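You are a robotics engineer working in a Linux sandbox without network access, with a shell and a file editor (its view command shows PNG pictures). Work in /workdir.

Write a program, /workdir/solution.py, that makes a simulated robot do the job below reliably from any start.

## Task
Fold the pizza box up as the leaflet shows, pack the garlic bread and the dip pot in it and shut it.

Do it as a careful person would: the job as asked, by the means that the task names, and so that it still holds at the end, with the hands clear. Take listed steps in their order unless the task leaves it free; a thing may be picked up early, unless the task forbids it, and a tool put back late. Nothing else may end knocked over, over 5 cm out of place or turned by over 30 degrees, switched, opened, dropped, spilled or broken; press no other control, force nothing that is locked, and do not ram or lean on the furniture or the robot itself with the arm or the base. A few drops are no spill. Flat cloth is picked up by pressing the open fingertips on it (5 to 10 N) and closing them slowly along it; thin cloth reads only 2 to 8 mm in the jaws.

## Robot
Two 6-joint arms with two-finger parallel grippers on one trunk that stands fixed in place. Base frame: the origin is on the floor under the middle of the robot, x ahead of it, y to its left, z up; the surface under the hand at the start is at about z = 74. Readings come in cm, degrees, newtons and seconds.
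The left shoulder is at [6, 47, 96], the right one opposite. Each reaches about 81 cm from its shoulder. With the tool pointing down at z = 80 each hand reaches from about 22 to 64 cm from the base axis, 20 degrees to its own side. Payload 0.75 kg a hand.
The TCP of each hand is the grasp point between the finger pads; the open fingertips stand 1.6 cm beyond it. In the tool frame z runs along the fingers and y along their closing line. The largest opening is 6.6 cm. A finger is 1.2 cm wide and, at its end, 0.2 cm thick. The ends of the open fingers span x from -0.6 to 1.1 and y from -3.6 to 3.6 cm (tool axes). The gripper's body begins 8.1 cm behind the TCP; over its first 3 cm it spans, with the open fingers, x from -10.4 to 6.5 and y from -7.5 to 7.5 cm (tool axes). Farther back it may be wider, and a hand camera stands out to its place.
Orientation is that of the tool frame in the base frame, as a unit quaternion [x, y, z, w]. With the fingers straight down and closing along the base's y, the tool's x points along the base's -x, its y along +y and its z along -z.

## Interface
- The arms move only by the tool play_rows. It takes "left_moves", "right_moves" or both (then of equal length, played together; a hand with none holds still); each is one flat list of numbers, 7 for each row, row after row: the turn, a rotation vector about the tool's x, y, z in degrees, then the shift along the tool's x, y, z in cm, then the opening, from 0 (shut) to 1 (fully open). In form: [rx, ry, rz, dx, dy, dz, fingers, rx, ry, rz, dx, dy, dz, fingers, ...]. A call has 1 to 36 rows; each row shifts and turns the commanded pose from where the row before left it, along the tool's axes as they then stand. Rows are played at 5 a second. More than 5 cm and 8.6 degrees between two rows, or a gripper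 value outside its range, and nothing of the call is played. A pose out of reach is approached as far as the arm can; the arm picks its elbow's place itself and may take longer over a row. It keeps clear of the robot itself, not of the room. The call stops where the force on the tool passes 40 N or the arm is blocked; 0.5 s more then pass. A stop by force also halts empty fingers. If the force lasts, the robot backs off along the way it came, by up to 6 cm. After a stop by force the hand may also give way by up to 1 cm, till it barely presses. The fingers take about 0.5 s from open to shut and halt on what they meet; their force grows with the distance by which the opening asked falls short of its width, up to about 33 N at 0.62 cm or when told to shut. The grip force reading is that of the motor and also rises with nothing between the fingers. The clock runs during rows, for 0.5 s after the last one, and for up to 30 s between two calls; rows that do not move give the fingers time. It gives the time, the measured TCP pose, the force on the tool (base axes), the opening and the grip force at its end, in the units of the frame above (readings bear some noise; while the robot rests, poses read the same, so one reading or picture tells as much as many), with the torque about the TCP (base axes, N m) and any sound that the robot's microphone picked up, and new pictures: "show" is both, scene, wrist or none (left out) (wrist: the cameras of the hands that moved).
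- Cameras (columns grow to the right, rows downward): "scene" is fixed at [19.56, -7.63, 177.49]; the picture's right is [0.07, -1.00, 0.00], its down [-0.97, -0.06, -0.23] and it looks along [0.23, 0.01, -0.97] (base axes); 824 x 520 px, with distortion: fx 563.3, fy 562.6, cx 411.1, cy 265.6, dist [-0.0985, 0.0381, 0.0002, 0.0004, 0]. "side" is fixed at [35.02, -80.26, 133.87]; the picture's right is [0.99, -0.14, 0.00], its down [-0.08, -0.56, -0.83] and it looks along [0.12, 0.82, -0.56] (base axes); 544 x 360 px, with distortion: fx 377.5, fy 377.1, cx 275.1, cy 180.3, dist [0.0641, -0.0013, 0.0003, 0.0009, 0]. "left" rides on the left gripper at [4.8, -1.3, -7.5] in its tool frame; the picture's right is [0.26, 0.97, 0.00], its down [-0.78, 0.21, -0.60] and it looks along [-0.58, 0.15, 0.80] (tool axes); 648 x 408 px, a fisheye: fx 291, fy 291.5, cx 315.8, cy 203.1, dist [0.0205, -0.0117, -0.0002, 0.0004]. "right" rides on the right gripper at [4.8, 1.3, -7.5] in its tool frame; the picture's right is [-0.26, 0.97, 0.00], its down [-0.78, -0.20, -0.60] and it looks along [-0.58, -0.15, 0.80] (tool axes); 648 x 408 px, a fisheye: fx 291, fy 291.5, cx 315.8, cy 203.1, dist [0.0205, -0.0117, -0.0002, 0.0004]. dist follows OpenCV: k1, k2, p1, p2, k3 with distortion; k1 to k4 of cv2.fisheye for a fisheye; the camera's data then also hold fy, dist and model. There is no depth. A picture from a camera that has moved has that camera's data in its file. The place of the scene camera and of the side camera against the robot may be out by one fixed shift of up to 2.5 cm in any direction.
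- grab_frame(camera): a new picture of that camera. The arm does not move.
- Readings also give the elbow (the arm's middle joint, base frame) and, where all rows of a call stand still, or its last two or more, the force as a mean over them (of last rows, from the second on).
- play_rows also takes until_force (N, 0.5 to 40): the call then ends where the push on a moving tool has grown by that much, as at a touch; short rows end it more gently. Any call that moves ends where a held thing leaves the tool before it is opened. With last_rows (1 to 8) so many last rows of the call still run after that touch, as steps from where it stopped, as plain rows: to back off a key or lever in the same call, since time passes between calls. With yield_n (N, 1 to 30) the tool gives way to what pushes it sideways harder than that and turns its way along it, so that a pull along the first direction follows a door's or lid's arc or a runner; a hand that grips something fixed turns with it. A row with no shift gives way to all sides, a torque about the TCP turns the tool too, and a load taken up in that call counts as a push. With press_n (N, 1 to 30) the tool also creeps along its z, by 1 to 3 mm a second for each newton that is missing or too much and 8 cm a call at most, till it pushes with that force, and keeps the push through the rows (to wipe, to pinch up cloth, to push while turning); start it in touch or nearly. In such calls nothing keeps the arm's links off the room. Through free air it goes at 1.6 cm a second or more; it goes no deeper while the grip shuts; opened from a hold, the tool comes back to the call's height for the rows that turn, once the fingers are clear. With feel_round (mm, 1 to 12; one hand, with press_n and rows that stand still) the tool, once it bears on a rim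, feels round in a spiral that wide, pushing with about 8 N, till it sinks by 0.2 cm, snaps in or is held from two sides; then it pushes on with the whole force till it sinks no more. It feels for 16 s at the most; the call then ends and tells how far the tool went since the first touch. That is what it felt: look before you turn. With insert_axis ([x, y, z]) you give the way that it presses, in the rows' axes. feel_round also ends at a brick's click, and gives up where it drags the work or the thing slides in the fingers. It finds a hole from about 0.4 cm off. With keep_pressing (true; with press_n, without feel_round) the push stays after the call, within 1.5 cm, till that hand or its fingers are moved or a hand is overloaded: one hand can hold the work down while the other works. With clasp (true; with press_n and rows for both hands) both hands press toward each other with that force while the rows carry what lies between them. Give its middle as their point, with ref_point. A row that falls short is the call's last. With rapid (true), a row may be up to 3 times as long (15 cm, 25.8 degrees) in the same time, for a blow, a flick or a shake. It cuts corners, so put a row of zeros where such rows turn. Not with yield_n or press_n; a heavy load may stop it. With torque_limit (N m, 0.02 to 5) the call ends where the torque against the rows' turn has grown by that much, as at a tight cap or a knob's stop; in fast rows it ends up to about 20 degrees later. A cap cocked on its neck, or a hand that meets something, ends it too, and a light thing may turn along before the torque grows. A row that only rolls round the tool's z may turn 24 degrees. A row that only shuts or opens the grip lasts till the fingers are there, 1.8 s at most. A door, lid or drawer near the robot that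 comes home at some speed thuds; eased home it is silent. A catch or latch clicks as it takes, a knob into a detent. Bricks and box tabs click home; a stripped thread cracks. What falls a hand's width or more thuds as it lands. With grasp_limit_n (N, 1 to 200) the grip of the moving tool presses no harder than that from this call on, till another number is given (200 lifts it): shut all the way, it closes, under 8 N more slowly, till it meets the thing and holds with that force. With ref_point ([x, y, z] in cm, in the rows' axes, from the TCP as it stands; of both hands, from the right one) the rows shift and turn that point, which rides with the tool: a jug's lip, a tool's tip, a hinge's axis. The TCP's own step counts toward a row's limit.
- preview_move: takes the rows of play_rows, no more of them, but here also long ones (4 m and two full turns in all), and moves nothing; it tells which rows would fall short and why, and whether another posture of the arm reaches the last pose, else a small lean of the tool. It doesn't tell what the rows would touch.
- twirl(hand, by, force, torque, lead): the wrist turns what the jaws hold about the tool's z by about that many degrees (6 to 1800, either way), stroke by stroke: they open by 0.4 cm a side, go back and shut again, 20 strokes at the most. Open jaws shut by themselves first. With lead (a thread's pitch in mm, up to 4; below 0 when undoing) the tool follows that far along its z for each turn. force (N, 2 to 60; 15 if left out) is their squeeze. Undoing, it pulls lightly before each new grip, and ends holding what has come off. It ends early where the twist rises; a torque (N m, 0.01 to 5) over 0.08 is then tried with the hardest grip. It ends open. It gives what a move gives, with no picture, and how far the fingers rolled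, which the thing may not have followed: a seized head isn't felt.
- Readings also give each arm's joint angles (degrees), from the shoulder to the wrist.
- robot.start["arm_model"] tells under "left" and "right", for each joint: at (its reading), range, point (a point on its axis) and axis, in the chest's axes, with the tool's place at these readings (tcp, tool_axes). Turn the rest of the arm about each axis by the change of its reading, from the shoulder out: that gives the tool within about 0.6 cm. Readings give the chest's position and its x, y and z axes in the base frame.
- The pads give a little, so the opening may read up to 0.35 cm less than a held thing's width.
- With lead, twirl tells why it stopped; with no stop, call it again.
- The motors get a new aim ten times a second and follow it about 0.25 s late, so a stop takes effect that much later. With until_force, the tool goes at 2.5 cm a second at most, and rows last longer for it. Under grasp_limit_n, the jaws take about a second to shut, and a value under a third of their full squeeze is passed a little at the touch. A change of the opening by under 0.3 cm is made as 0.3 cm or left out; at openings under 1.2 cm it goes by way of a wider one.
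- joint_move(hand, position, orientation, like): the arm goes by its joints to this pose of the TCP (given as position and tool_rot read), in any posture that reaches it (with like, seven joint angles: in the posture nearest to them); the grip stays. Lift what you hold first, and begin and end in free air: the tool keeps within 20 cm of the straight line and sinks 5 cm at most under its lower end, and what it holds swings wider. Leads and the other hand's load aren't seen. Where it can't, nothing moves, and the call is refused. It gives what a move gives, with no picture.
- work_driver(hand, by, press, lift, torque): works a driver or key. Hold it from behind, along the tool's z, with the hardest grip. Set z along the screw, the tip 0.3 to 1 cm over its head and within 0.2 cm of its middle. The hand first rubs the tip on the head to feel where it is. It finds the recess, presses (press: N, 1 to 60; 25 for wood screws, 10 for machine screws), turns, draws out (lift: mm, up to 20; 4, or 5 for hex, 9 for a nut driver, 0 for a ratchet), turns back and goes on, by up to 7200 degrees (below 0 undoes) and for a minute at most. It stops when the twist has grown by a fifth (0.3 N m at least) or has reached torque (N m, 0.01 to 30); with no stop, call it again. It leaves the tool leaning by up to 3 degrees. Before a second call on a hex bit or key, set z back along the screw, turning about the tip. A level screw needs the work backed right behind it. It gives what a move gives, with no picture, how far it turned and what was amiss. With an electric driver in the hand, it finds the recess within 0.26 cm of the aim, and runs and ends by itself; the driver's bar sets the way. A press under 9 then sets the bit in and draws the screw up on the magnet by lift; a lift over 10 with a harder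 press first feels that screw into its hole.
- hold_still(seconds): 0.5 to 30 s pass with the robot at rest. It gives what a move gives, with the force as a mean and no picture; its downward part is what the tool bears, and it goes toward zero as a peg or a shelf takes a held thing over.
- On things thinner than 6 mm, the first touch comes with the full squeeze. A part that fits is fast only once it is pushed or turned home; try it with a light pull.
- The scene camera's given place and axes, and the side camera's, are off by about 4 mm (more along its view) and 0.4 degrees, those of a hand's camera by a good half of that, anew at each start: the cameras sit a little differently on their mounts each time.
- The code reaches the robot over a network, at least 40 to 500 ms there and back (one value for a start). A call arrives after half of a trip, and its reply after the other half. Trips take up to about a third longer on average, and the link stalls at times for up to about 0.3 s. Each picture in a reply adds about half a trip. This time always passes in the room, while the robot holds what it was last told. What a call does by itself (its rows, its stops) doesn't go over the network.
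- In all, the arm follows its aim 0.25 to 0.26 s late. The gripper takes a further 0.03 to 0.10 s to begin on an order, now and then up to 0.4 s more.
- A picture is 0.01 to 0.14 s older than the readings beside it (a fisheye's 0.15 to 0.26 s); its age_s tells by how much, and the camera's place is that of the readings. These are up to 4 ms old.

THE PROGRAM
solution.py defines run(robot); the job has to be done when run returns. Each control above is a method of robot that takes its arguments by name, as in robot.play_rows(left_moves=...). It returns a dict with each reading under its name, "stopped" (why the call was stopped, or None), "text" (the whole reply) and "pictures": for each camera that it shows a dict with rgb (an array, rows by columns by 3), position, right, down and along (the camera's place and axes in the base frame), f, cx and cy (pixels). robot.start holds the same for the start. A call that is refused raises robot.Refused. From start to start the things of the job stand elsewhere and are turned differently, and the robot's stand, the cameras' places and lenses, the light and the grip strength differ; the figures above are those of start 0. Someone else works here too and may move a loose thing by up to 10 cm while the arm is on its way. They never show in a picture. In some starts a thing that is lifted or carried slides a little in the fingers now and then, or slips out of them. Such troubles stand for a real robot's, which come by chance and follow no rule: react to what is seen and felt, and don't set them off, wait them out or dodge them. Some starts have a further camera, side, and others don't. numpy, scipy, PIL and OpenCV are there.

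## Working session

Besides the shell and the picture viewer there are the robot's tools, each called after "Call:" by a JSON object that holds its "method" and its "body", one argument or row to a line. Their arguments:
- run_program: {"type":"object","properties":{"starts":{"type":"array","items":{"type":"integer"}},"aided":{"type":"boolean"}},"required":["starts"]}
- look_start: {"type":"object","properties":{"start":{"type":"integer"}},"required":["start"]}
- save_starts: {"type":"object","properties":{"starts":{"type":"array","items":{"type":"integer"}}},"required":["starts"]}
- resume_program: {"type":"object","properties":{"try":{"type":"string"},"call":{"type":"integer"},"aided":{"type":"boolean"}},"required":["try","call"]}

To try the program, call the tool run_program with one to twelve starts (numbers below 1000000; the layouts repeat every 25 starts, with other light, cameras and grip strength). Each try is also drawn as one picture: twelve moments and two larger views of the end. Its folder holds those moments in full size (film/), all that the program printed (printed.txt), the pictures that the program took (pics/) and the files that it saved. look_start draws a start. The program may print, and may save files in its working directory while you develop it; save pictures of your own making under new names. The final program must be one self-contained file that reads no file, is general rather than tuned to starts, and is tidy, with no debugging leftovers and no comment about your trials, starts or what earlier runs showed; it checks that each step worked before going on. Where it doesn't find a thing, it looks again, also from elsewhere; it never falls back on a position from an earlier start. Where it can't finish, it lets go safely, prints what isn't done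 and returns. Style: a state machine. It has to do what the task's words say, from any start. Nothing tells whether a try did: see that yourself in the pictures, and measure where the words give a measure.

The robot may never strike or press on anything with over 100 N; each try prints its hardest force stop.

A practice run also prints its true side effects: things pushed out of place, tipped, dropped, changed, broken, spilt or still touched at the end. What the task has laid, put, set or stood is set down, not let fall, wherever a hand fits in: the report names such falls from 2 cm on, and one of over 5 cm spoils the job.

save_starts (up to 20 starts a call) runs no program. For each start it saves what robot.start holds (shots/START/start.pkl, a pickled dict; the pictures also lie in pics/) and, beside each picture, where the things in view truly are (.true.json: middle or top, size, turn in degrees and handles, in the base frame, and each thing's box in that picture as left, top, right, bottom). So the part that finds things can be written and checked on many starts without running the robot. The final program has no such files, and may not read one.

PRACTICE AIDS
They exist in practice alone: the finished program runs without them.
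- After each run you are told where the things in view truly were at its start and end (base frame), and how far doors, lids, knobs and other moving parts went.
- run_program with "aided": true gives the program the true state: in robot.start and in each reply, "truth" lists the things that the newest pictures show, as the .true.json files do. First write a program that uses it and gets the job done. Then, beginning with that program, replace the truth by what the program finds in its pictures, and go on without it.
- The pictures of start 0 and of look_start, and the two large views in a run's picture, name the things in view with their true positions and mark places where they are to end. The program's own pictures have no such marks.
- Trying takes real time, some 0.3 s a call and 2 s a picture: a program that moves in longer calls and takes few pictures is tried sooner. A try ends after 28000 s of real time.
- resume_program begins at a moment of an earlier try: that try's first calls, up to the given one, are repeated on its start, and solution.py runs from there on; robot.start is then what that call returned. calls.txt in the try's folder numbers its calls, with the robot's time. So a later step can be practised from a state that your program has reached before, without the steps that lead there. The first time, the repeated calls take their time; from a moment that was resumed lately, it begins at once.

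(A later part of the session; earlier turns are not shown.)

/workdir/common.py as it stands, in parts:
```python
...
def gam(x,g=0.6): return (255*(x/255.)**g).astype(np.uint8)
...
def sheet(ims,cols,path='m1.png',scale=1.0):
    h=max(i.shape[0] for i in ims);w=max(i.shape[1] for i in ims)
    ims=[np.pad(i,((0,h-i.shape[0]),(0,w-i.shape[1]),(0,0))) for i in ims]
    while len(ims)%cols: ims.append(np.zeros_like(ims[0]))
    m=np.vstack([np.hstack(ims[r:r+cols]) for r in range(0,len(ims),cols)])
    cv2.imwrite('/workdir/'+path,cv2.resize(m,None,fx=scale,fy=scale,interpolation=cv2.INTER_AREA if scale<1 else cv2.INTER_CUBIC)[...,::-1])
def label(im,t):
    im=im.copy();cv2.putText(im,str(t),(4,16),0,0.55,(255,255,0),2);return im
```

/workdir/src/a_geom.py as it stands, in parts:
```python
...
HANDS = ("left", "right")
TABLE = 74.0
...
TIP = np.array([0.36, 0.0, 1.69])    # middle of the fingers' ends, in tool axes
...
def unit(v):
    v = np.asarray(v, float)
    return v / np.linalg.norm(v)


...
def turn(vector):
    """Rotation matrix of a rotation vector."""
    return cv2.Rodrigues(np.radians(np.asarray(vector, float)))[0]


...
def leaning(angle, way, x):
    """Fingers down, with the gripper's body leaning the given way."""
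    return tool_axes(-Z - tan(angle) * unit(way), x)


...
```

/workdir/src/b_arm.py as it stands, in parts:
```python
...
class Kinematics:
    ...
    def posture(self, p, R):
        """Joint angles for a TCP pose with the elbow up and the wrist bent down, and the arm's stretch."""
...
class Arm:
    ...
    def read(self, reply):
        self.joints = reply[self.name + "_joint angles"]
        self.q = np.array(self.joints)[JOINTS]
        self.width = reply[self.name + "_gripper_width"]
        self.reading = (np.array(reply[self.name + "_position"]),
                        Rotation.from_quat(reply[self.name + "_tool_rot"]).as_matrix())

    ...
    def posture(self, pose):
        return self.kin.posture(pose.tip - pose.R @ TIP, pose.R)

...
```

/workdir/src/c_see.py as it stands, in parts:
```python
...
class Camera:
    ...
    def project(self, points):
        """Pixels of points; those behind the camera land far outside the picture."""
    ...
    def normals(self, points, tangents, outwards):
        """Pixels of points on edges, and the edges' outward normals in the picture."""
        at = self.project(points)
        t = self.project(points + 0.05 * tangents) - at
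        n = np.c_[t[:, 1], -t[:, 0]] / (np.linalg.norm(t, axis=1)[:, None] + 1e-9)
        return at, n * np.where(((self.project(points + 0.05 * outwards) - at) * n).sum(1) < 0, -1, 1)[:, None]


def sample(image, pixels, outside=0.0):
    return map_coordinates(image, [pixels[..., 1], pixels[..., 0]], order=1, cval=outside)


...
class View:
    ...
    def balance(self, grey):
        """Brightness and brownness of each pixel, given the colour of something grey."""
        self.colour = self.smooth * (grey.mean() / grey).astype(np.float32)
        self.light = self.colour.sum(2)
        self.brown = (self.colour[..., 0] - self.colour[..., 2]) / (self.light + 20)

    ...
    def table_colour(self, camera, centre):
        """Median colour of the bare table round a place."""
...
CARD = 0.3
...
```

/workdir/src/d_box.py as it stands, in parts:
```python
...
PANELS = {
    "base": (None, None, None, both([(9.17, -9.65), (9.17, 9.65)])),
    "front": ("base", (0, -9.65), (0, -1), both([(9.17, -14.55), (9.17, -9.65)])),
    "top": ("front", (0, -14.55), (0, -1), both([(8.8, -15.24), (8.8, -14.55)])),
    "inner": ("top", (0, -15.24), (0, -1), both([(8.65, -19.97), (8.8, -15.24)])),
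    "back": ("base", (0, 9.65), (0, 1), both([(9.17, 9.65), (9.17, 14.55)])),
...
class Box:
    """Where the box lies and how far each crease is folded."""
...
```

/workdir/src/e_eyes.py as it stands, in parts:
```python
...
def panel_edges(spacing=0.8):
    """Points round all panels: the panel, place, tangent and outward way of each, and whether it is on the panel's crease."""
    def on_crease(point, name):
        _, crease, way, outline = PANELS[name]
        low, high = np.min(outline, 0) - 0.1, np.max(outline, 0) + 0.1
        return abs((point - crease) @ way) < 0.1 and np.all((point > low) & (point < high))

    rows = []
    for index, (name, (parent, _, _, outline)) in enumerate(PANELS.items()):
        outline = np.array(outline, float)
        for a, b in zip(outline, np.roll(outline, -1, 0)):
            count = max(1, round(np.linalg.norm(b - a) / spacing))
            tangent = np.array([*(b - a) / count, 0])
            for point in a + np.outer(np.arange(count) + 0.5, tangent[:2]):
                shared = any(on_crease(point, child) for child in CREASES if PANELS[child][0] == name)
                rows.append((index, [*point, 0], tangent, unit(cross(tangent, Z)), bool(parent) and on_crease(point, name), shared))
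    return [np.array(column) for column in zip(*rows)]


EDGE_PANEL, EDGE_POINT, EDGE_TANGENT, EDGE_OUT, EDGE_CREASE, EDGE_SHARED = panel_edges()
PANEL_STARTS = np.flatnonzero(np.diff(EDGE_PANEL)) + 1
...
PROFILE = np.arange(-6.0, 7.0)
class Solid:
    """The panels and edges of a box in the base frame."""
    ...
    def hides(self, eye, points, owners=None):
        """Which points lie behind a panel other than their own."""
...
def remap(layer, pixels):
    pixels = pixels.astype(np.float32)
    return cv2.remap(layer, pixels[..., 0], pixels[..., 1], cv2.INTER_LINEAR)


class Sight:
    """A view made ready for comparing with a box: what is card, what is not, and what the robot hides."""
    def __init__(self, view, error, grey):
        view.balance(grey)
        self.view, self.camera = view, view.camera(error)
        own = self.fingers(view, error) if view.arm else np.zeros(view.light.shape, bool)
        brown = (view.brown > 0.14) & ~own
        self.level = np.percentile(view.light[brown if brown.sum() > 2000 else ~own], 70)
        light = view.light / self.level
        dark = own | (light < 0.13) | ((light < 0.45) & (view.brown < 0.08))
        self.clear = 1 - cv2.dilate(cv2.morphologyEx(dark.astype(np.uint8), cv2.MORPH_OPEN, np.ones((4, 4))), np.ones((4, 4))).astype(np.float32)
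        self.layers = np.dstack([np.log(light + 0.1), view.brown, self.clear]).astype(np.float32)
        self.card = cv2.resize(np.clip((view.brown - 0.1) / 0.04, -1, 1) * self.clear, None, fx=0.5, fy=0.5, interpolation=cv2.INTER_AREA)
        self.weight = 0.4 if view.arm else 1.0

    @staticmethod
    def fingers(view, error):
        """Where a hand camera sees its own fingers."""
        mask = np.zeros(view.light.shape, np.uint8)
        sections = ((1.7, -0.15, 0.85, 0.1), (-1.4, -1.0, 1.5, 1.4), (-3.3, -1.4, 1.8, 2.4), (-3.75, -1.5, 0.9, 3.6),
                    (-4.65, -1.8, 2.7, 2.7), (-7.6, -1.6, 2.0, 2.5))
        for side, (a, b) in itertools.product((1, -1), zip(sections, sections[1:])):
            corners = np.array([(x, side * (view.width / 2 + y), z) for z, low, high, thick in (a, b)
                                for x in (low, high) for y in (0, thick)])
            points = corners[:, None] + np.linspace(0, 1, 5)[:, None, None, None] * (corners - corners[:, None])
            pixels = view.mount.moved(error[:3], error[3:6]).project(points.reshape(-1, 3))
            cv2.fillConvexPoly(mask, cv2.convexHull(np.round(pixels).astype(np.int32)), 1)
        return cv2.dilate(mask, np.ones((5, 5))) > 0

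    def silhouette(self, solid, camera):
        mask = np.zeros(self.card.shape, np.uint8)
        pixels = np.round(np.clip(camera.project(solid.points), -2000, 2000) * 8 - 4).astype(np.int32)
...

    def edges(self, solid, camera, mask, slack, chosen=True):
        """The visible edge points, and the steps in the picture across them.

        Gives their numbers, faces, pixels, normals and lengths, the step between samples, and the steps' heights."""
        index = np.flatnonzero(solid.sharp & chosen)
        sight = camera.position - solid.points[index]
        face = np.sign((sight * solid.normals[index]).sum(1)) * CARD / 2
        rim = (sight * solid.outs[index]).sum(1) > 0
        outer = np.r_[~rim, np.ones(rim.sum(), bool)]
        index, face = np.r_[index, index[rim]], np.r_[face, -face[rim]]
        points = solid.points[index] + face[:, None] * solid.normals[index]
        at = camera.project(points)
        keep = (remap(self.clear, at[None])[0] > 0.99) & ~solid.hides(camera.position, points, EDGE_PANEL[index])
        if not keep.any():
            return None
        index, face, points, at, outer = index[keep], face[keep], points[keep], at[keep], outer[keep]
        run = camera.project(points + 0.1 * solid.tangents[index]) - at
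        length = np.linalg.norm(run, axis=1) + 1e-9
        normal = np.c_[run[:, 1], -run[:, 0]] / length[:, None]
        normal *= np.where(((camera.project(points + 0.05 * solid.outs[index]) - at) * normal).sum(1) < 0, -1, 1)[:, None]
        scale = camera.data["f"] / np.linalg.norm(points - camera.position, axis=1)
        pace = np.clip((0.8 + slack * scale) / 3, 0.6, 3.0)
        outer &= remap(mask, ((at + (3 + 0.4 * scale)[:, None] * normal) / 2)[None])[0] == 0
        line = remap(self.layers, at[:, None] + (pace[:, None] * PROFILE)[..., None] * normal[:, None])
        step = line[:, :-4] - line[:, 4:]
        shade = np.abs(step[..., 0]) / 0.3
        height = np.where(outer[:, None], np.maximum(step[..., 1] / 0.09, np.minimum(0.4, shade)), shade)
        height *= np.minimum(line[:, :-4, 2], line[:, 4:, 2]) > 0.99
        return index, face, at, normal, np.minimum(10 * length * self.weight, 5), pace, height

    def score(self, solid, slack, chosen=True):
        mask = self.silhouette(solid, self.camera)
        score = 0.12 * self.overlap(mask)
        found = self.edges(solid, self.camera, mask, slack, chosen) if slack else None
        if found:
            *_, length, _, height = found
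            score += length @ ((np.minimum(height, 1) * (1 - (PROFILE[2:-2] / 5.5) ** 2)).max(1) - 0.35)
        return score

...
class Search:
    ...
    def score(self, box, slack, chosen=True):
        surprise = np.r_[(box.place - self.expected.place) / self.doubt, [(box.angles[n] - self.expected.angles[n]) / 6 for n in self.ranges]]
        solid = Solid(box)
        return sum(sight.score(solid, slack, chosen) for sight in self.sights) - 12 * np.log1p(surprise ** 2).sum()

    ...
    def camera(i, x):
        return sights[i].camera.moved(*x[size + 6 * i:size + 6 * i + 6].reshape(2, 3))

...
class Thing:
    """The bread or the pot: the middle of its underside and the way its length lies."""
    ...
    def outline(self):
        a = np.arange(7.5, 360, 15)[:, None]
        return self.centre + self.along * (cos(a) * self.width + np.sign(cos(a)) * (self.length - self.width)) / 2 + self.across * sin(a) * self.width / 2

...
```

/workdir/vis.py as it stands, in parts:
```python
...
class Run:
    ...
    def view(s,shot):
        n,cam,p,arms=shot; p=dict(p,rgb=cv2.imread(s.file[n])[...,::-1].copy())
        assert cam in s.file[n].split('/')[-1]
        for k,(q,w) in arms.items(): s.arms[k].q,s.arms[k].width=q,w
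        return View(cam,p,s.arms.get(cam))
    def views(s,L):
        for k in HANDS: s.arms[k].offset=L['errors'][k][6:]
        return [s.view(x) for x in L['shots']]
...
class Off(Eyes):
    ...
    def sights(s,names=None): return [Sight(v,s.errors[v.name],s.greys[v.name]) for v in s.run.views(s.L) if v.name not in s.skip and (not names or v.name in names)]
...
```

View /workdir/m1.png

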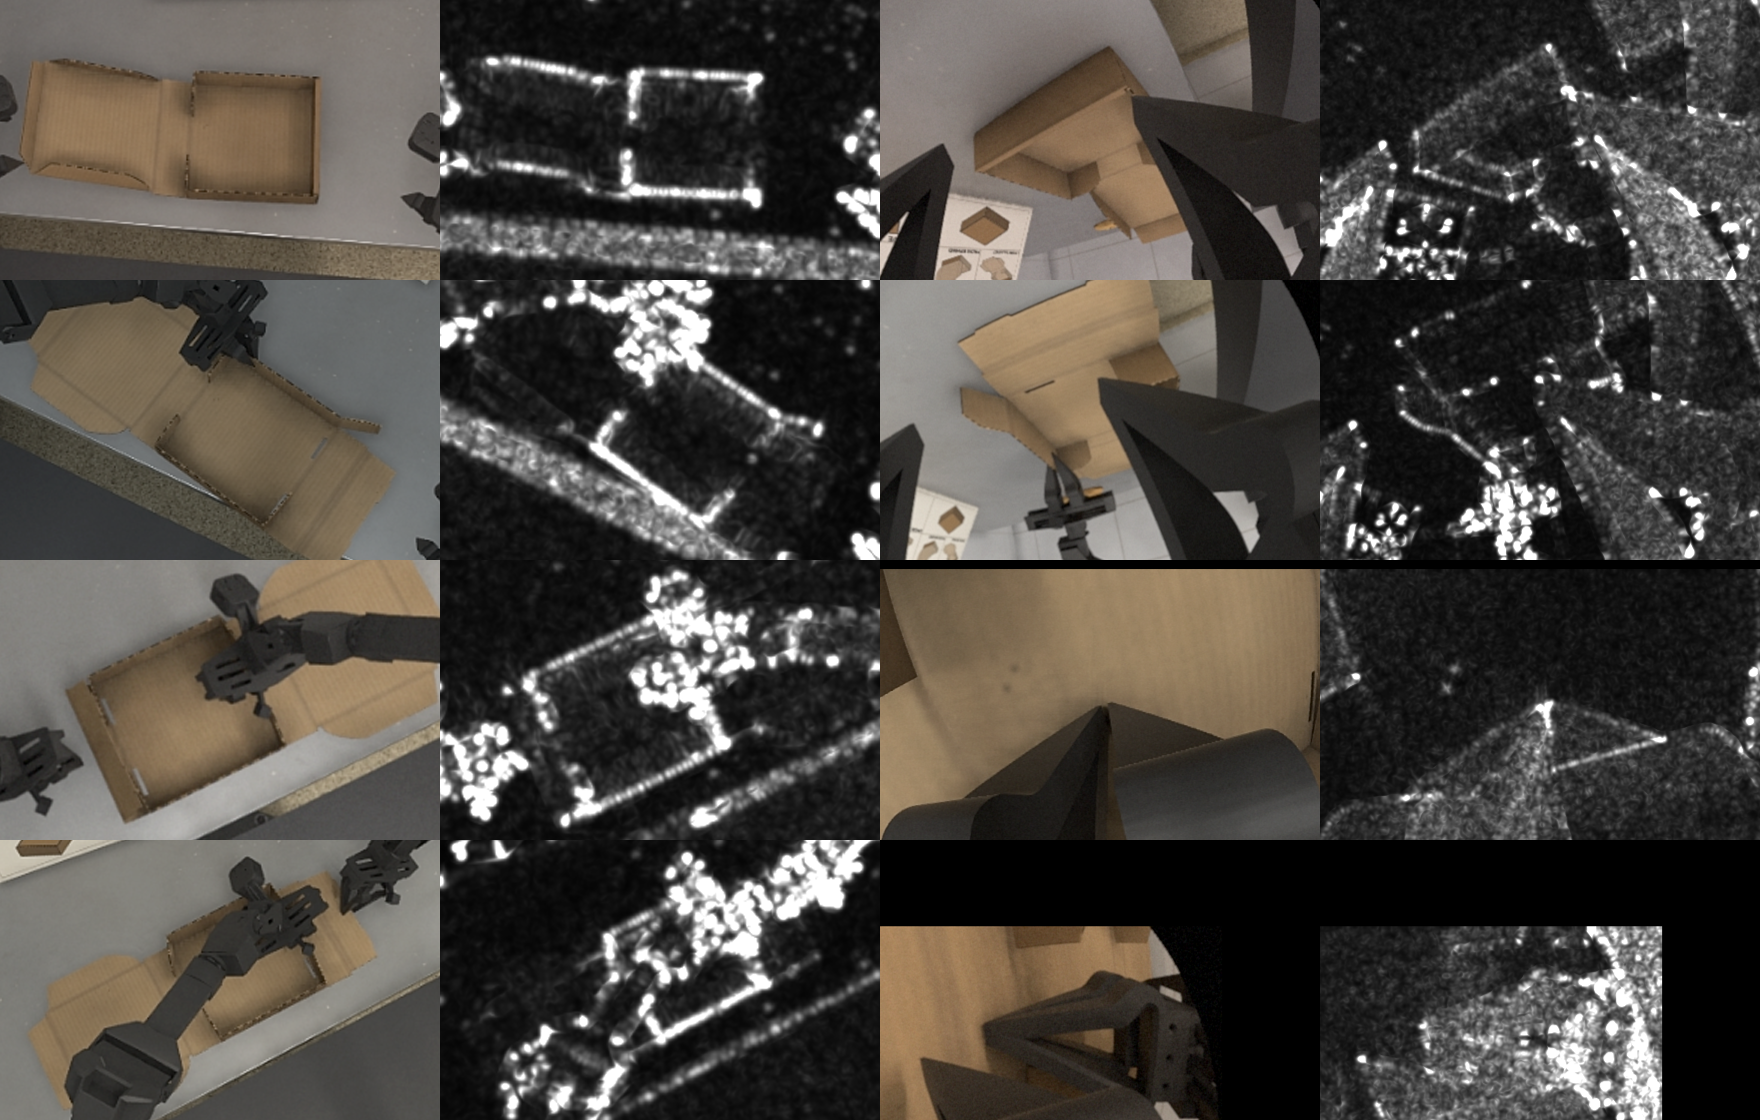

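```bash
cd /workdir; python3 - <<'E'
s=open('src/e_eyes.py').read()
s=s.replace('''    """Points round all panels: the panel, place, tangent and outward way of each, and whether it is on the panel's crease."""''',
'''    """Points round all panels.

    For each: its panel, place, tangent, outward way, distance from the panel's crease, and whether another panel hinges there."""''')
s=s.replace("(parent, _, _, outline)) in enumerate","(parent, crease, way, outline)) in enumerate")
s=s.replace("bool(parent) and on_crease(point, name), shared))","(point - crease) @ way if parent else 10, shared))")
s=s.replace("EDGE_OUT, EDGE_CREASE, EDGE_SHARED = panel_edges()","EDGE_OUT, EDGE_RADIUS, EDGE_SHARED = panel_edges()\nEDGE_CREASE = EDGE_RADIUS < 0.1")
s=s.replace('''        self.layers = np.dstack([np.log(light + 0.1), view.brown, self.clear]).astype(np.float32)
''','''        shade = np.log(light + 0.1).astype(np.float32)
        self.layers = np.dstack([shade, view.brown, self.clear, self.flutes(shade)]).astype(np.float32)
''')
s=s.replace('''    @staticmethod
    def fingers(''','''    @staticmethod
    def flutes(shade):
        """How much the picture changes in all directions, as it does on the cut edge of corrugated card."""
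        gx, gy = cv2.Sobel(shade, -1, 1, 0, scale=1 / 8), cv2.Sobel(shade, -1, 0, 1, scale=1 / 8)
        a, b, c = (cv2.GaussianBlur(product, (0, 0), 1.5) for product in (gx * gx, gx * gy, gy * gy))
        return np.sqrt(np.maximum(0, (a + c) / 2 - np.hypot((a - c) / 2, b)))

    @staticmethod
    def fingers(''')
a=s.index("    def edges(self"); b=s.index("    def score(self, solid")
s=s[:a]+'''    def edges(self, solid, camera, mask, slack, chosen=True):
        """The visible edge points, and the signs of an edge in the picture on a line across each.

        Gives their numbers, faces, pixels, normals and weights, the step between samples, and the signs' strengths."""
        index = np.flatnonzero(solid.sharp & chosen)
        sight = camera.position - solid.points[index]
        distance = np.linalg.norm(sight, axis=1)
        front, facing = (np.einsum("ij,ij->i", sight, way[index]) / distance for way in (solid.normals, solid.outs))
        cut = np.flatnonzero((facing > 0.6) & ~EDGE_CREASE[index] & (not self.view.arm))
        order = np.r_[np.arange(len(index)), cut]
        face = np.r_[np.sign(front) * np.where(facing > 0, -CARD, CARD) / 2, 0 * cut]
        points = solid.points[index[order]] + face[:, None] * solid.normals[index[order]]
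        at = camera.project(points)
        keep = (remap(self.clear, at[None])[0] > 0.99) & ~solid.hides(camera.position, points, EDGE_PANEL[index[order]])
        if not keep.any():
            return None
        order, face, points, at = order[keep], face[keep], points[keep], at[keep]
        index, scale = index[order], camera.data["f"] / distance[order]
        run = camera.project(points + 0.1 * solid.tangents[index]) - at
        length = np.linalg.norm(run, axis=1) + 1e-9
        normal = np.c_[run[:, 1], -run[:, 0]] / length[:, None]
        normal *= np.where(((camera.project(points + 0.05 * solid.outs[index]) - at) * normal).sum(1) < 0, -1, 1)[:, None]
        pace = np.clip((0.8 + slack * scale) / 3, 0.6, 3.0)
        outer = remap(mask, ((at + (3 + 0.4 * scale)[:, None] * normal) / 2)[None])[0] == 0
        line = remap(self.layers, at[:, None] + (pace[:, None] * PROFILE)[..., None] * normal[:, None])
        step = line[:, :-4] - line[:, 4:]
        shade = np.abs(step[..., 0]) / 0.3
        height = np.where(outer[:, None], np.maximum(step[..., 1] / 0.09, np.minimum(0.4, shade)), shade)
        height = np.where(face[:, None] == 0, (line[:, 2:-2, 3] - line[..., 3].min(1, keepdims=True)) / 0.025, height)
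        height *= np.minimum(line[:, :-4, 2], line[:, 4:, 2]) > 0.99
        apart = np.where(EDGE_CREASE[index] | (face == 0), 1, np.minimum(1, EDGE_RADIUS[index] * np.abs(front[order]) * scale / 6))
        return index, face, at, normal, np.minimum(10 * length * self.weight, 5) * apart, pace, height

'''+s[b:]
open('src/e_eyes.py','w').write(s)
E
(python3 ev.py 109_start9,107_start2 noside > e1.txt &  python3 ev.py 109_start7,107_start5,107_start6 noside > e2.txt; wait); cat e1.txt e2.txt
```

```text
_start9 232 hook [-0.15 -0.01 0.2] 
_start9 239 loosen [-0.19 -0.02 0.0] 
_start9 247 loosen [-0.19 0.01 -0.0] 
_start9 274 hook [-0.12 -0.02 0.1] *top=34-4(3.4)
_start9 326 front_wall [-0.14 -0.03 -0.0] *top=83+8(3.9) *inner=96+3(4.3) nfe=90-4(1.5) ffe=90-4(1.4)
_start9 409 crease_wings [0.06 -0.11 0.4] *back=3-3(1.6)
_start9 418 crease_wings [-0.12 -0.07 -0.0] *fw=102+3(1.5)
_start9 438 crease_wings [-0.11 -0.02 -0.2] *lid=3+3(2.5)
_start9 457 back_wall [-0.13 0.04 0.4] *back=20-3(1.8) *lid=6+4(2.2)
_start9 476 flap [-0.13 -0.16 -0.0] *flap=57-4(1.7)
_start9 528 tuck [-0.06 -0.05 -0.4] *flap=57+3(3.2)
_start9 538 tuck [0.01 0.00 0.3] *flap=87-15(2.4)
_start9 550 shut [-0.41 0.34 0.8] *back=88+3(2.1) *lid=94-4(2.3) *flap=85-15(3.1)
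109_start9 54 looks 0.7s each place rms [0.12, 0.07, 0.2]
_start2 100 fold_side [-0.06 -0.02 0.3] *fs=10-3(2.4)
_start2 225 fold_ear [0.01 -0.10 0.3] fbe=82+5(1.4)
_start2 332 front_wall [-0.02 -0.06 0.3] *top=84+10(3.9) nfe=90-5(1.5) ffe=90-4(1.4)
_start2 356 back_wall [0.08 -0.03 -0.1] fbe=89-6(1.2)
_start2 382 wings [-0.02 -0.06 0.4] *back=32-3(1.7) *lid=13+4(2.1)
_start2 428 crease_wings [-0.17 0.05 0.3] 
_start2 439 crease_wings [-0.12 -0.03 0.3] *back=2-4(2.3)
_start2 448 crease_wings [-0.19 -0.03 0.3] 
_start2 542 tuck [0.03 0.02 0.0] nbe=90-5(1.1)
_start2 554 tuck [-0.00 -0.06 0.3] *lid=94-3(1.2) *flap=85-16(2.0)
_start2 566 shut [0.02 -0.03 0.5] *lid=94-3(1.7) *flap=85-4(5.9)
107_start2 57 looks 0.7s each place rms [0.06, 0.06, 0.33]
_start7 162 fold_side [-0.04 -0.04 0.4] *ns=3-3(2.0)
_start7 254 fold_ear [-0.18 -0.03 -0.1] ffe=-27-6(1.4)
_start7 281 hook [-0.22 0.05 0.3] 
_start7 288 loosen [-0.20 0.05 -0.1] 
_start7 304 loosen [-0.17 -0.01 0.0] 
_start7 313 bend_top [-0.17 0.03 0.0] *front=0+5(2.7) *top=6-5(5.1) inner=5-5(1.5)
_start7 323 hook [-0.13 0.11 0.1] *top=36-6(3.3)
_start7 379 front_wall [-0.18 0.02 0.0] *top=82+13(3.8) *inner=98-3(4.2) ffe=90-4(1.4)
_start7 473 crease_wings [-0.11 0.06 -0.1] *lid=2+3(2.6)
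_start7 484 crease_wings [0.02 -0.02 0.2] *lid=0-3(3.7)
_start7 493 crease_wings [-0.06 0.04 -0.2] *lid=2+3(2.6)
_start7 512 back_wall [-0.08 0.16 0.2] *lid=6+3(2.2)
_start7 587 tuck [-0.10 0.03 0.2] fbe=90-4(1.2)
_start7 599 tuck [-0.03 -0.23 0.1] *back=90-6(2.3) *lid=86+7(2.2) *flap=42-6(3.8)
_start7 617 tuck [0.03 -0.04 0.2] *flap=90-15(2.3)
_start7 629 shut [-0.11 0.11 -0.2] *flap=86-15(2.3)
109_start7 63 looks 0.7s each place rms [0.09, 0.07, 0.19]
_start5 201 fold_ear [-0.09 0.07 -0.2] fbe=64+23(1.5)
_start5 213 fold_ear [-0.06 0.00 -0.2] fbe=70-6(1.3)
_start5 254 bend_top [-0.03 0.08 -0.1] *top=0+4(4.8)
_start5 264 hook [-0.08 0.08 -0.3] *front=6-6(2.6) *top=0+12(5.0)
_start5 273 hook [-0.08 0.00 -0.2] *top=66+4(2.1) inner=4-5(1.5)
_start5 313 front_wall [-0.13 -0.04 -0.3] *front=90-3(2.0) *top=83+10(3.8) nfe=90-4(1.4) ffe=90-5(1.4)
_start5 520 back_wall [-0.03 -0.05 0.1] *back=0+4(2.1) *lid=28-4(2.5)
107_start5 59 looks 0.6s each place rms [0.06, 0.05, 0.16]
_start6 138 fold_side [0.07 0.13 0.1] *ns=2-3(2.0)
_start6 147 fold_side [0.03 0.11 -0.1] *ns=8-3(1.7)
_start6 157 fold_side [-0.11 0.01 -0.3] *nfe=-14-12(2.6)
_start6 182 fold_ear [-0.16 -0.08 -0.6] 
_start6 220 fold_ear [-0.06 0.05 -0.3] fbe=64+22(1.5)
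_start6 232 fold_ear [-0.05 0.06 -0.1] fbe=69-5(1.3)
_start6 314 front_wall [-0.02 0.16 0.0] 
_start6 335 front_wall [-0.16 0.04 -0.2] *top=82+8(3.9) nfe=90-4(1.5) ffe=90-6(1.4)
_start6 368 back_wall [-0.03 0.01 -0.0] *back=0+6(2.5) *lid=19-8(3.2)
_start6 376 wings [-0.03 0.01 -0.0] *back=-2+3(2.4)
107_start6 43 looks 0.6s each place rms [0.08, 0.07, 0.18]
```

```bash
cd /workdir; cat > o18.py <<'E'
exec(open('vis.py').read())
r=Run('109_start9'); e=Off(r); e.skip=('side',)
Ls=[L for L in r.looks if L['kind']=='look' and all(x[3][x[1]][1]>6.4 for x in L['shots'] if x[1] in HANDS)][1:]
print([(L['n'],L['where']) for L in Ls]); e.L=Ls[0]; S={s.view.name:s for s in e.sights()}
yy,xx=np.mgrid[:408,:648]
for name in HANDS:
    s=S[name]; arm=r.arms[name]; free=(~Sight.fingers(s.view,e.errors[name])&(np.hypot(xx-316,yy-203)<315)).astype(np.float32); res=[]
    for x,y,h,lean,wx,roll in itertools.product((26,31,37),(24,30,35),(0,5),(5,15,24,32),(-.8,-.45,0),(-25,0,25)):
        tot=[]; ok=True
        for L in Ls:
            box=Box(*L['true']); so=L.setdefault('so',None) or Solid(box); L['so']=so; aft=name=='left'
            way=unit([wx,arm.side,0]); R=leaning(lean,way,way)@turn(Z*roll); tip=np.array([x,arm.side*y,TABLE+max(14+h,box.height()+4 if aft else 11)]); p=tip-R@TIP
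            q,st=arm.kin.posture(p,R); ok&=22<st<56 and 15<q[4]<105 and abs(q[5])<160
            cam=Camera(s.view.mount.data,p+R@s.view.mount.position,R@s.view.mount.axes)
            pan=[i for k in L['ranges'] for i in [list(PANELS).index(k)]] or [0]
            ch=np.isin(EDGE_PANEL,pan)&~EDGE_CREASE&~EDGE_SHARED if pan!=[0] else so.sharp
            P=so.points[ch]; tot.append(np.mean(remap(free,cam.project(P)[None])[0]*~so.hides(cam.position,P,EDGE_PANEL[ch])*np.minimum(1,30/np.linalg.norm(P-cam.position,axis=1))))
        if ok: res.append((np.mean(np.sqrt(tot)),x,y,h,lean,wx,roll,np.round(np.array(tot)*10).astype(int)))
    res.sort(key=lambda t:-t[0]); print(name)
    for t in res[:7]+[t for t in res if t[1:7]==(31,30 if name=='left' else 24,0,32,-.45,0)]: print('  %.2f'%t[0],*t[1:])
E
python3 o18.py
```

```text
[(70, 'slide_to'), (96, 'fold_side'), (100, 'slide_to'), (148, 'fold_side'), (167, 'fold_ear'), (186, 'fold_ear'), (205, 'fold_ear'), (224, 'fold_ear'), (326, 'front_wall'), (398, 'wings'), (418, 'crease_wings'), (438, 'crease_wings'), (466, 'flap'), (476, 'flap'), (480, 'pack'), (498, 'pack'), (517, 'lower_lid'), (550, 'shut')]
left
  0.83 26 24 0 5 -0.45 0 [ 5  6  5  5  8  7  8  7  4  9  6  7 10 10  9  9  9  3]
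  0.83 26 24 0 5 0 -25 [ 5  6  5  5  8  7  8  8  4  9  6  7 10 10  9  9  9  3]
  0.82 31 24 0 5 -0.8 25 [5 5 5 6 9 8 9 8 4 8 6 7 6 8 8 8 8 3]
  0.82 26 30 0 5 -0.8 25 [5 5 5 7 7 7 7 7 5 9 6 6 9 9 8 8 8 3]
  0.81 26 24 0 15 -0.45 0 [5 6 5 5 8 7 8 7 4 7 6 6 9 9 9 9 9 3]
  0.81 26 24 5 5 0 -25 [ 5  6  5  5  8  7  7  7  4  9  5  6 10  9  9  9  9  3]
  0.81 26 24 5 5 -0.45 0 [ 5  6  5  5  8  7  7  7  4  9  5  6 10  9  9  9  9  3]
  0.67 31 30 0 32 -0.45 0 [4 5 4 2 3 0 7 6 2 8 5 1 8 9 8 8 8 1]
right
  0.71 26 24 0 15 -0.8 -25 [7 5 6 8 8 9 7 8 3 3 5 8 3 4 3 3 3 2]
  0.71 26 24 0 24 -0.8 -25 [7 5 6 8 8 9 7 8 2 3 5 8 3 4 3 3 3 2]
  0.71 26 24 0 5 -0.8 -25 [7 4 6 8 8 9 7 8 3 4 5 8 3 4 3 3 3 2]
  0.71 31 24 0 15 -0.8 -25 [6 7 6 7 8 9 8 8 1 2 7 7 3 4 3 3 3 2]
  0.71 26 24 0 5 -0.45 0 [6 3 6 8 8 9 7 8 3 3 7 8 3 4 3 3 3 2]
  0.71 26 24 0 5 0 25 [6 3 6 8 8 9 7 8 3 3 7 8 3 4 3 3 3 2]
  0.71 26 24 5 15 -0.8 -25 [7 5 6 8 8 8 7 7 3 3 6 8 3 4 3 3 3 2]
  0.55 31 24 0 32 -0.45 0 [5 7 6 4 3 5 7 8 2 0 6 7 2 2 1 1 1 0]
```

```bash
cd /workdir; cat > o19.py <<'E'
exec(open('vis.py').read())
ims=[]
for name in ('109_start9','109_start7','107_start2'):
    r=Run(name); e=Off(r)
    F=[L for L in r.looks if L['kind']=='find']; print(name,[(L['n'],L['name'][:3],L['arm'],L['where']) for L in F])
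    for L in [L for L in F if L['arm']][-2:]+F[-1:]:
        v=r.views(L)[0]; cam=v.camera(L['errors'][v.name]); t=L['truth'][L['name']]; th=Thing(L['name'],np.r_[np.array(t['centre'][:2])+L['shift'],t['foot_top_z'][0]],t['yaw'])
        im=gam(v.rgb,.8); k=1; off=np.zeros(2)
        if v.name=='scene':
            mid=cam.project(th.centre); k=4; off=mid-np.array([324,204])/k; im=cv2.warpAffine(im,np.array([[k,0,-k*off[0]],[0,k,-k*off[1]]]),(648,408),flags=cv2.INTER_CUBIC)
        im=im.copy()
        for h,c in ((0,(0,255,255)),(th.height,(255,0,255))):
            for p in cam.project(th.outline()+h*Z): cv2.circle(im,tuple(np.round((p-off)*k).astype(int)),1,c,-1)
        ims.append(label(im,f"{name} {L['n']} {L['name']}"))
print(t); print(L['truth']['dip pot'])
sheet(ims,3)
E
python3 o19.py
```

```text
109_start9 [(21, 'gar', None, 'make_room'), (22, 'gar', None, 'carry'), (27, 'gar', 'left', 'carry'), (36, 'dip', None, 'make_room'), (37, 'dip', None, 'carry'), (42, 'dip', 'right', 'carry'), (481, 'dip', None, 'packed'), (482, 'dip', None, 'carry'), (486, 'dip', 'right', 'carry'), (494, 'dip', None, 'packed'), (499, 'gar', None, 'packed'), (500, 'gar', None, 'carry'), (505, 'gar', 'left', 'carry'), (513, 'gar', None, 'packed')]
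109_start7 [(21, 'gar', None, 'make_room'), (22, 'gar', None, 'carry'), (25, 'gar', 'left', 'carry'), (33, 'dip', None, 'make_room'), (34, 'dip', None, 'carry'), (39, 'dip', 'right', 'carry'), (538, 'dip', None, 'packed'), (539, 'dip', None, 'carry'), (544, 'dip', 'right', 'carry'), (552, 'dip', None, 'packed'), (557, 'gar', None, 'packed'), (558, 'gar', None, 'carry'), (563, 'gar', 'left', 'carry'), (571, 'gar', None, 'packed')]
107_start2 [(21, 'gar', None, 'make_room'), (22, 'gar', None, 'carry'), (26, 'gar', 'left', 'carry'), (35, 'dip', None, 'make_room'), (36, 'dip', None, 'carry'), (39, 'dip', 'right', 'carry'), (494, 'dip', None, 'packed'), (495, 'dip', None, 'carry'), (500, 'dip', 'right', 'carry'), (508, 'dip', None, 'packed'), (513, 'gar', None, 'packed'), (514, 'gar', None, 'carry'), (519, 'gar', 'left', 'carry'), (527, 'gar', None, 'packed')]
{'name': 'garlic bread', 'centre': [36.5, 1.6, 75.5], 'size': [14.0, 5.4, 2.4], 'yaw': 86.0, 'tilt': 0, 'foot_top_z': [74.3, 76.7]}
{'name': 'dip pot', 'centre': [42.0, -2.1, 75.4], 'size': [5.2, 5.2, 2.2], 'yaw': -5.0, 'tilt': 0, 'foot_top_z': [74.3, 76.5]}
```

View /workdir/m1.png

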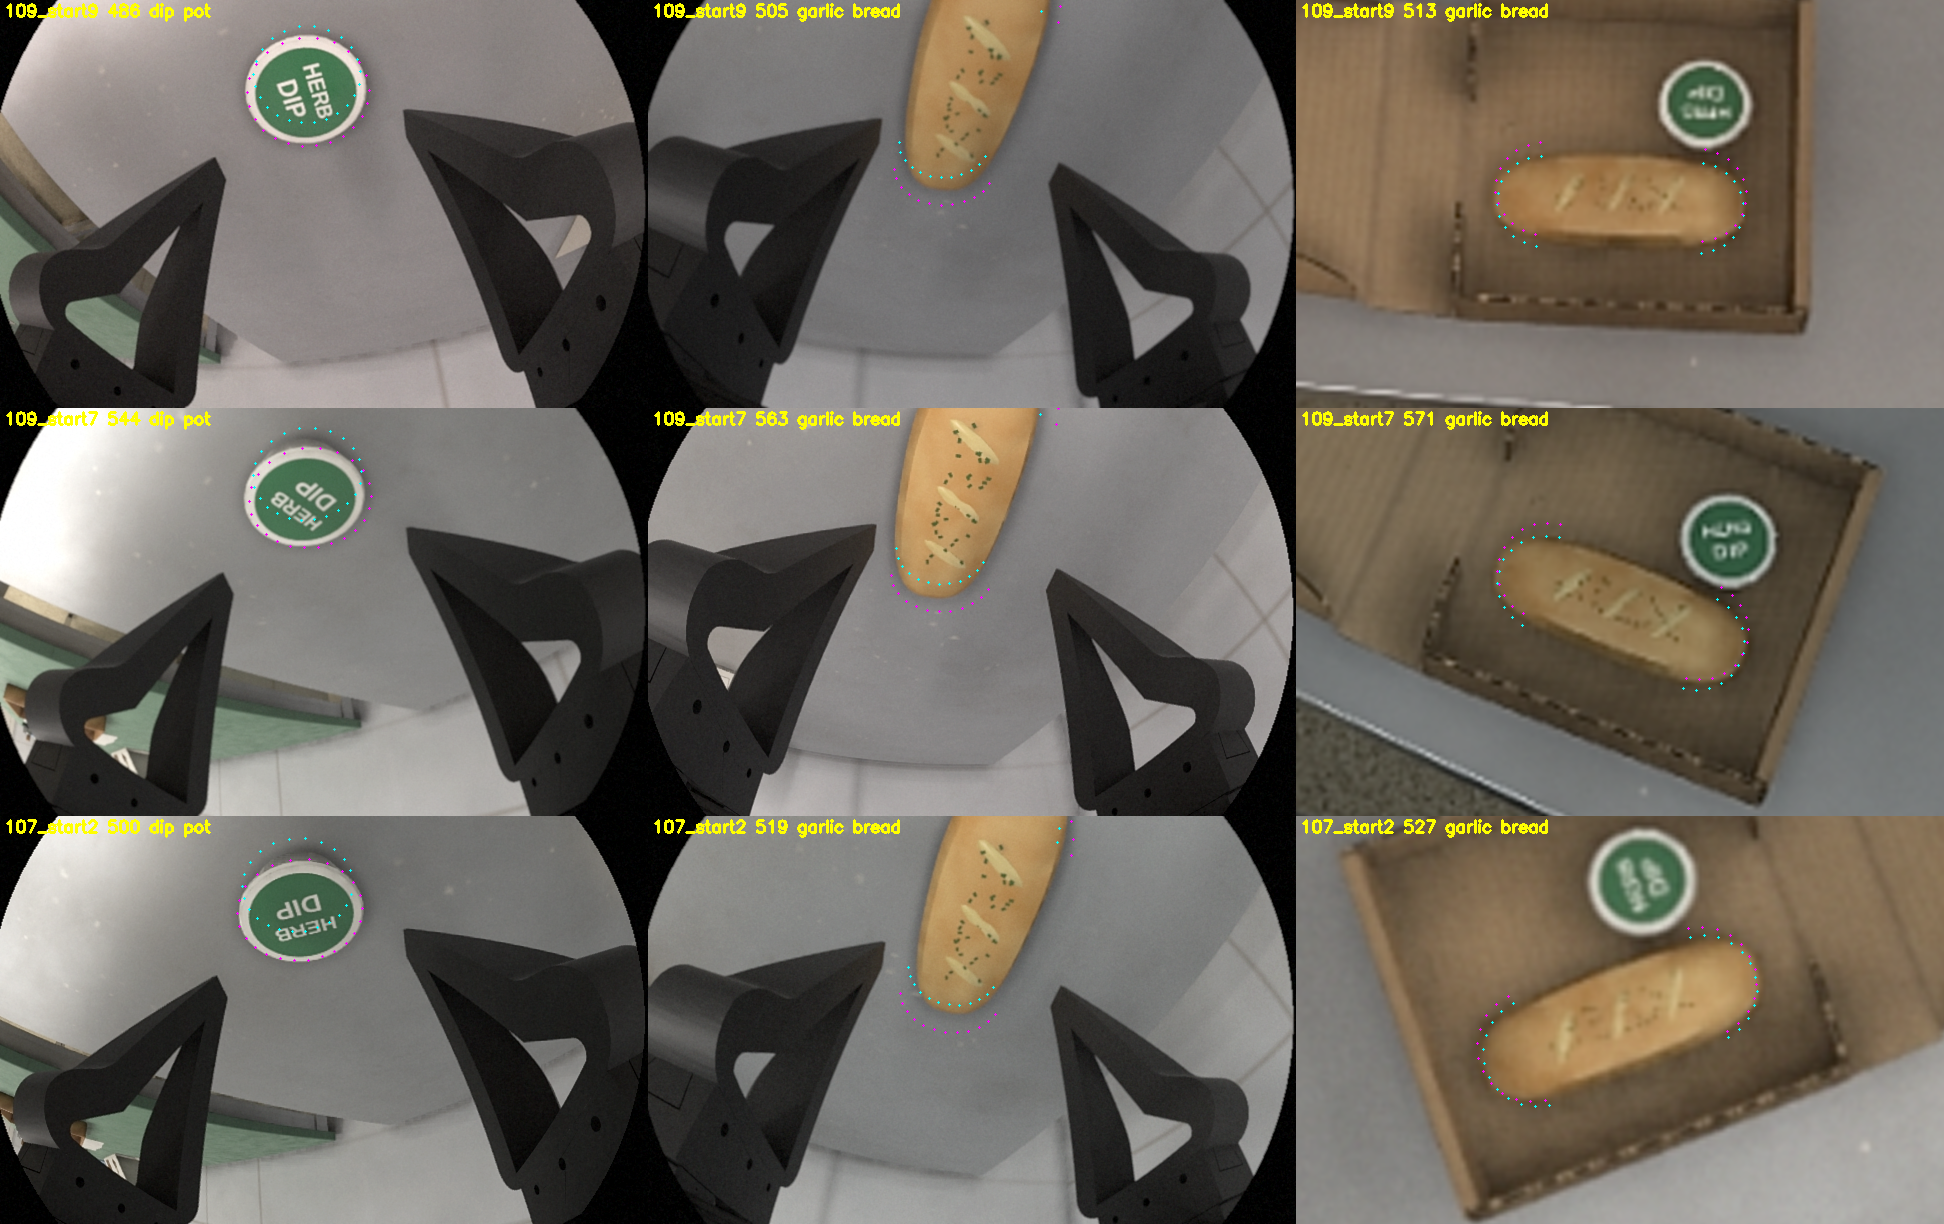

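```bash
cd /workdir; cat common.py | head -40; cat > o20.py <<'E'
exec(open('vis.py').read())
def stats(v,cam,th,box=None):
    lev=v.table_colour(cam,(42,0)).sum(); P=th.centre+Z*1.5+np.array([a*th.along*.35*th.length+b*th.across*.25*th.width for a in np.linspace(-1,1,9) for b in (-1,0,1)])
    f=lambda P:(np.median(sample(v.brown,cam.project(P))),np.median(sample(v.light,cam.project(P)))/lev,np.median(sample((v.colour[...,1]-v.colour[...,0])/(v.light+20),cam.project(P))))
    return '%.2f %.2f %.2f'%f(P)+(' | %.2f %.2f %.2f'%f(np.array([box.at(u,w) for u in(-8,8) for w in (-8,-4,4,8)])) if box else '')
for name in ('109_start9','109_start7','107_start2','107_start5','107_start6','109_start10'):
    r=Run(name); e=Off(r); F=[L for L in r.looks if L['kind']=='find' and not L['arm']]
    for L in [F[0]]+F[-1:]+[x for x in F if 'pot' in x['name']][-1:]:
        v=r.views(L)[0]; v.balance(e.greys['scene']); cam=v.camera(L['errors'][v.name]); t=L['truth'][L['name']]; th=Thing(L['name'],np.r_[np.array(t['centre'][:2])+L['shift'],t['foot_top_z'][0]],t['yaw'])
        print(name,L['n'],L['name'],stats(v,cam,th,Box(*L['true'])))
E
python3 o20.py
```

```text
import pickle,json,glob,numpy as np,cv2
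def truth(i):
    T={}
    for f in glob.glob(f'/workdir/shots/{i}/pics/*.true.json'):
        for t in json.load(open(f))['things']: T[t['name']]=t
    return T
def start(i): return pickle.load(open(f'/workdir/shots/{i}/start.pkl','rb'))
def project(c,P):
    P=np.asarray(P,float).reshape(-1,3)-np.array(c['position'])
    X=P@np.array(c['right']);Y=P@np.array(c['down']);Z=P@np.array(c['along'])
    d=np.array(c['dist'])
    if c['model']=='fisheye':
        r=np.hypot(X,Y);th=np.arctan2(r,Z);t2=th*th
        td=th*(1+d[0]*t2+d[1]*t2**2+d[2]*t2**3+d[3]*t2**4)
        x=X/np.maximum(r,1e-9)*td;y=Y/np.maximum(r,1e-9)*td
    else:
        a=X/Z;b=Y/Z;r2=a*a+b*b;k=1+d[0]*r2+d[1]*r2**2+d[4]*r2**3
        x=a*k+2*d[2]*a*b+d[3]*(r2+2*a*a);y=b*k+d[2]*(r2+2*b*b)+2*d[3]*a*b
    return np.stack([c['f']*x+c['cx'],c['fy']*y+c['cy']],-1)
def ortho(c,o,yaw,ur,vr,res,z=74.3):
    u=np.arange(ur[0],ur[1],res);v=np.arange(vr[0],vr[1],res)
    U,V=np.meshgrid(u,v);cs,sn=np.cos(np.radians(yaw)),np.sin(np.radians(yaw))
    P=np.stack([o[0]+cs*U-sn*V,o[1]+sn*U+cs*V,np.full(U.shape,z)],-1)
    px=project(c,P).reshape(U.shape+(2,)).astype(np.float32)
    return cv2.remap(c['rgb'],px[...,0],px[...,1],cv2.INTER_CUBIC)
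from scipy.spatial.transform import Rotation as Rot
np.set_printoptions(precision=2, suppress=True, linewidth=200)
def plane(c,o,a,b,ar,br,res):
    U,V=np.meshgrid(np.arange(ar[0],ar[1],res),np.arange(br[0],br[1],res))
    P=np.asarray(o)+U[...,None]*a+V[...,None]*b
    px=project(c,P).reshape(U.shape+(2,)).astype(np.float32)
    return cv2.remap(c['rgb'],px[...,0],px[...,1],cv2.INTER_CUBIC)
def gam(x,g=0.6): return (255*(x/255.)**g).astype(np.uint8)
def pose(r,h): return np.array(r[h+'_position']),Rot.from_quat(r[h+'_tool_rot']).as_matrix()
def last(): return sorted(glob.glob('/workdir/runs/*'))[-1]
def log(d=None): return pickle.load(open((d or last())+'/log.pkl','rb'))
def sheet(ims,cols,path='m1.png',scale=1.0):
    h=max(i.shape[0] for i in ims);w=max(i.shape[1] for i in ims)
    ims=[np.pad(i,((0,h-i.shape[0]),(0,w-i.shape[1]),(0,0))) for i in ims]
    while len(ims)%cols: ims.append(np.zeros_like(ims[0]))
109_start9 21 garlic bread 0.22 1.06 -0.10 | 0.15 0.97 -0.07
109_start9 513 garlic bread 0.22 1.07 -0.10 | 0.15 0.55 -0.07
109_start9 494 dip pot -0.02 0.68 0.13 | 0.15 0.55 -0.07
109_start7 21 garlic bread 0.23 1.13 -0.10 | 0.16 0.95 -0.07
109_start7 571 garlic bread 0.23 1.10 -0.10 | 0.16 0.54 -0.07
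109_start7 552 dip pot -0.04 0.64 0.15 | 0.16 0.54 -0.07
107_start2 21 garlic bread 0.22 1.08 -0.10 | 0.15 0.94 -0.07
107_start2 527 garlic bread 0.23 1.07 -0.10 | 0.16 0.42 -0.07
107_start2 508 dip pot -0.03 0.69 0.13 | 0.16 0.48 -0.07
107_start5 21 garlic bread 0.23 1.17 -0.10 | 0.16 0.97 -0.07
107_start5 33 dip pot -0.02 0.89 0.12 | 0.16 0.97 -0.07
107_start5 33 dip pot -0.02 0.89 0.12 | 0.16 0.97 -0.07
107_start6 21 garlic bread 0.23 1.08 -0.10 | 0.16 0.95 -0.07
107_start6 36 dip pot -0.03 0.76 0.14 | 0.15 0.95 -0.07
107_start6 36 dip pot -0.03 0.76 0.14 | 0.15 0.95 -0.07
109_start10 21 garlic bread 0.22 1.04 -0.10 | 0.16 0.94 -0.07
109_start10 53 dip pot -0.03 0.81 0.12 | 0.16 0.95 -0.07
109_start10 53 dip pot -0.03 0.81 0.12 | 0.16 0.95 -0.07
```

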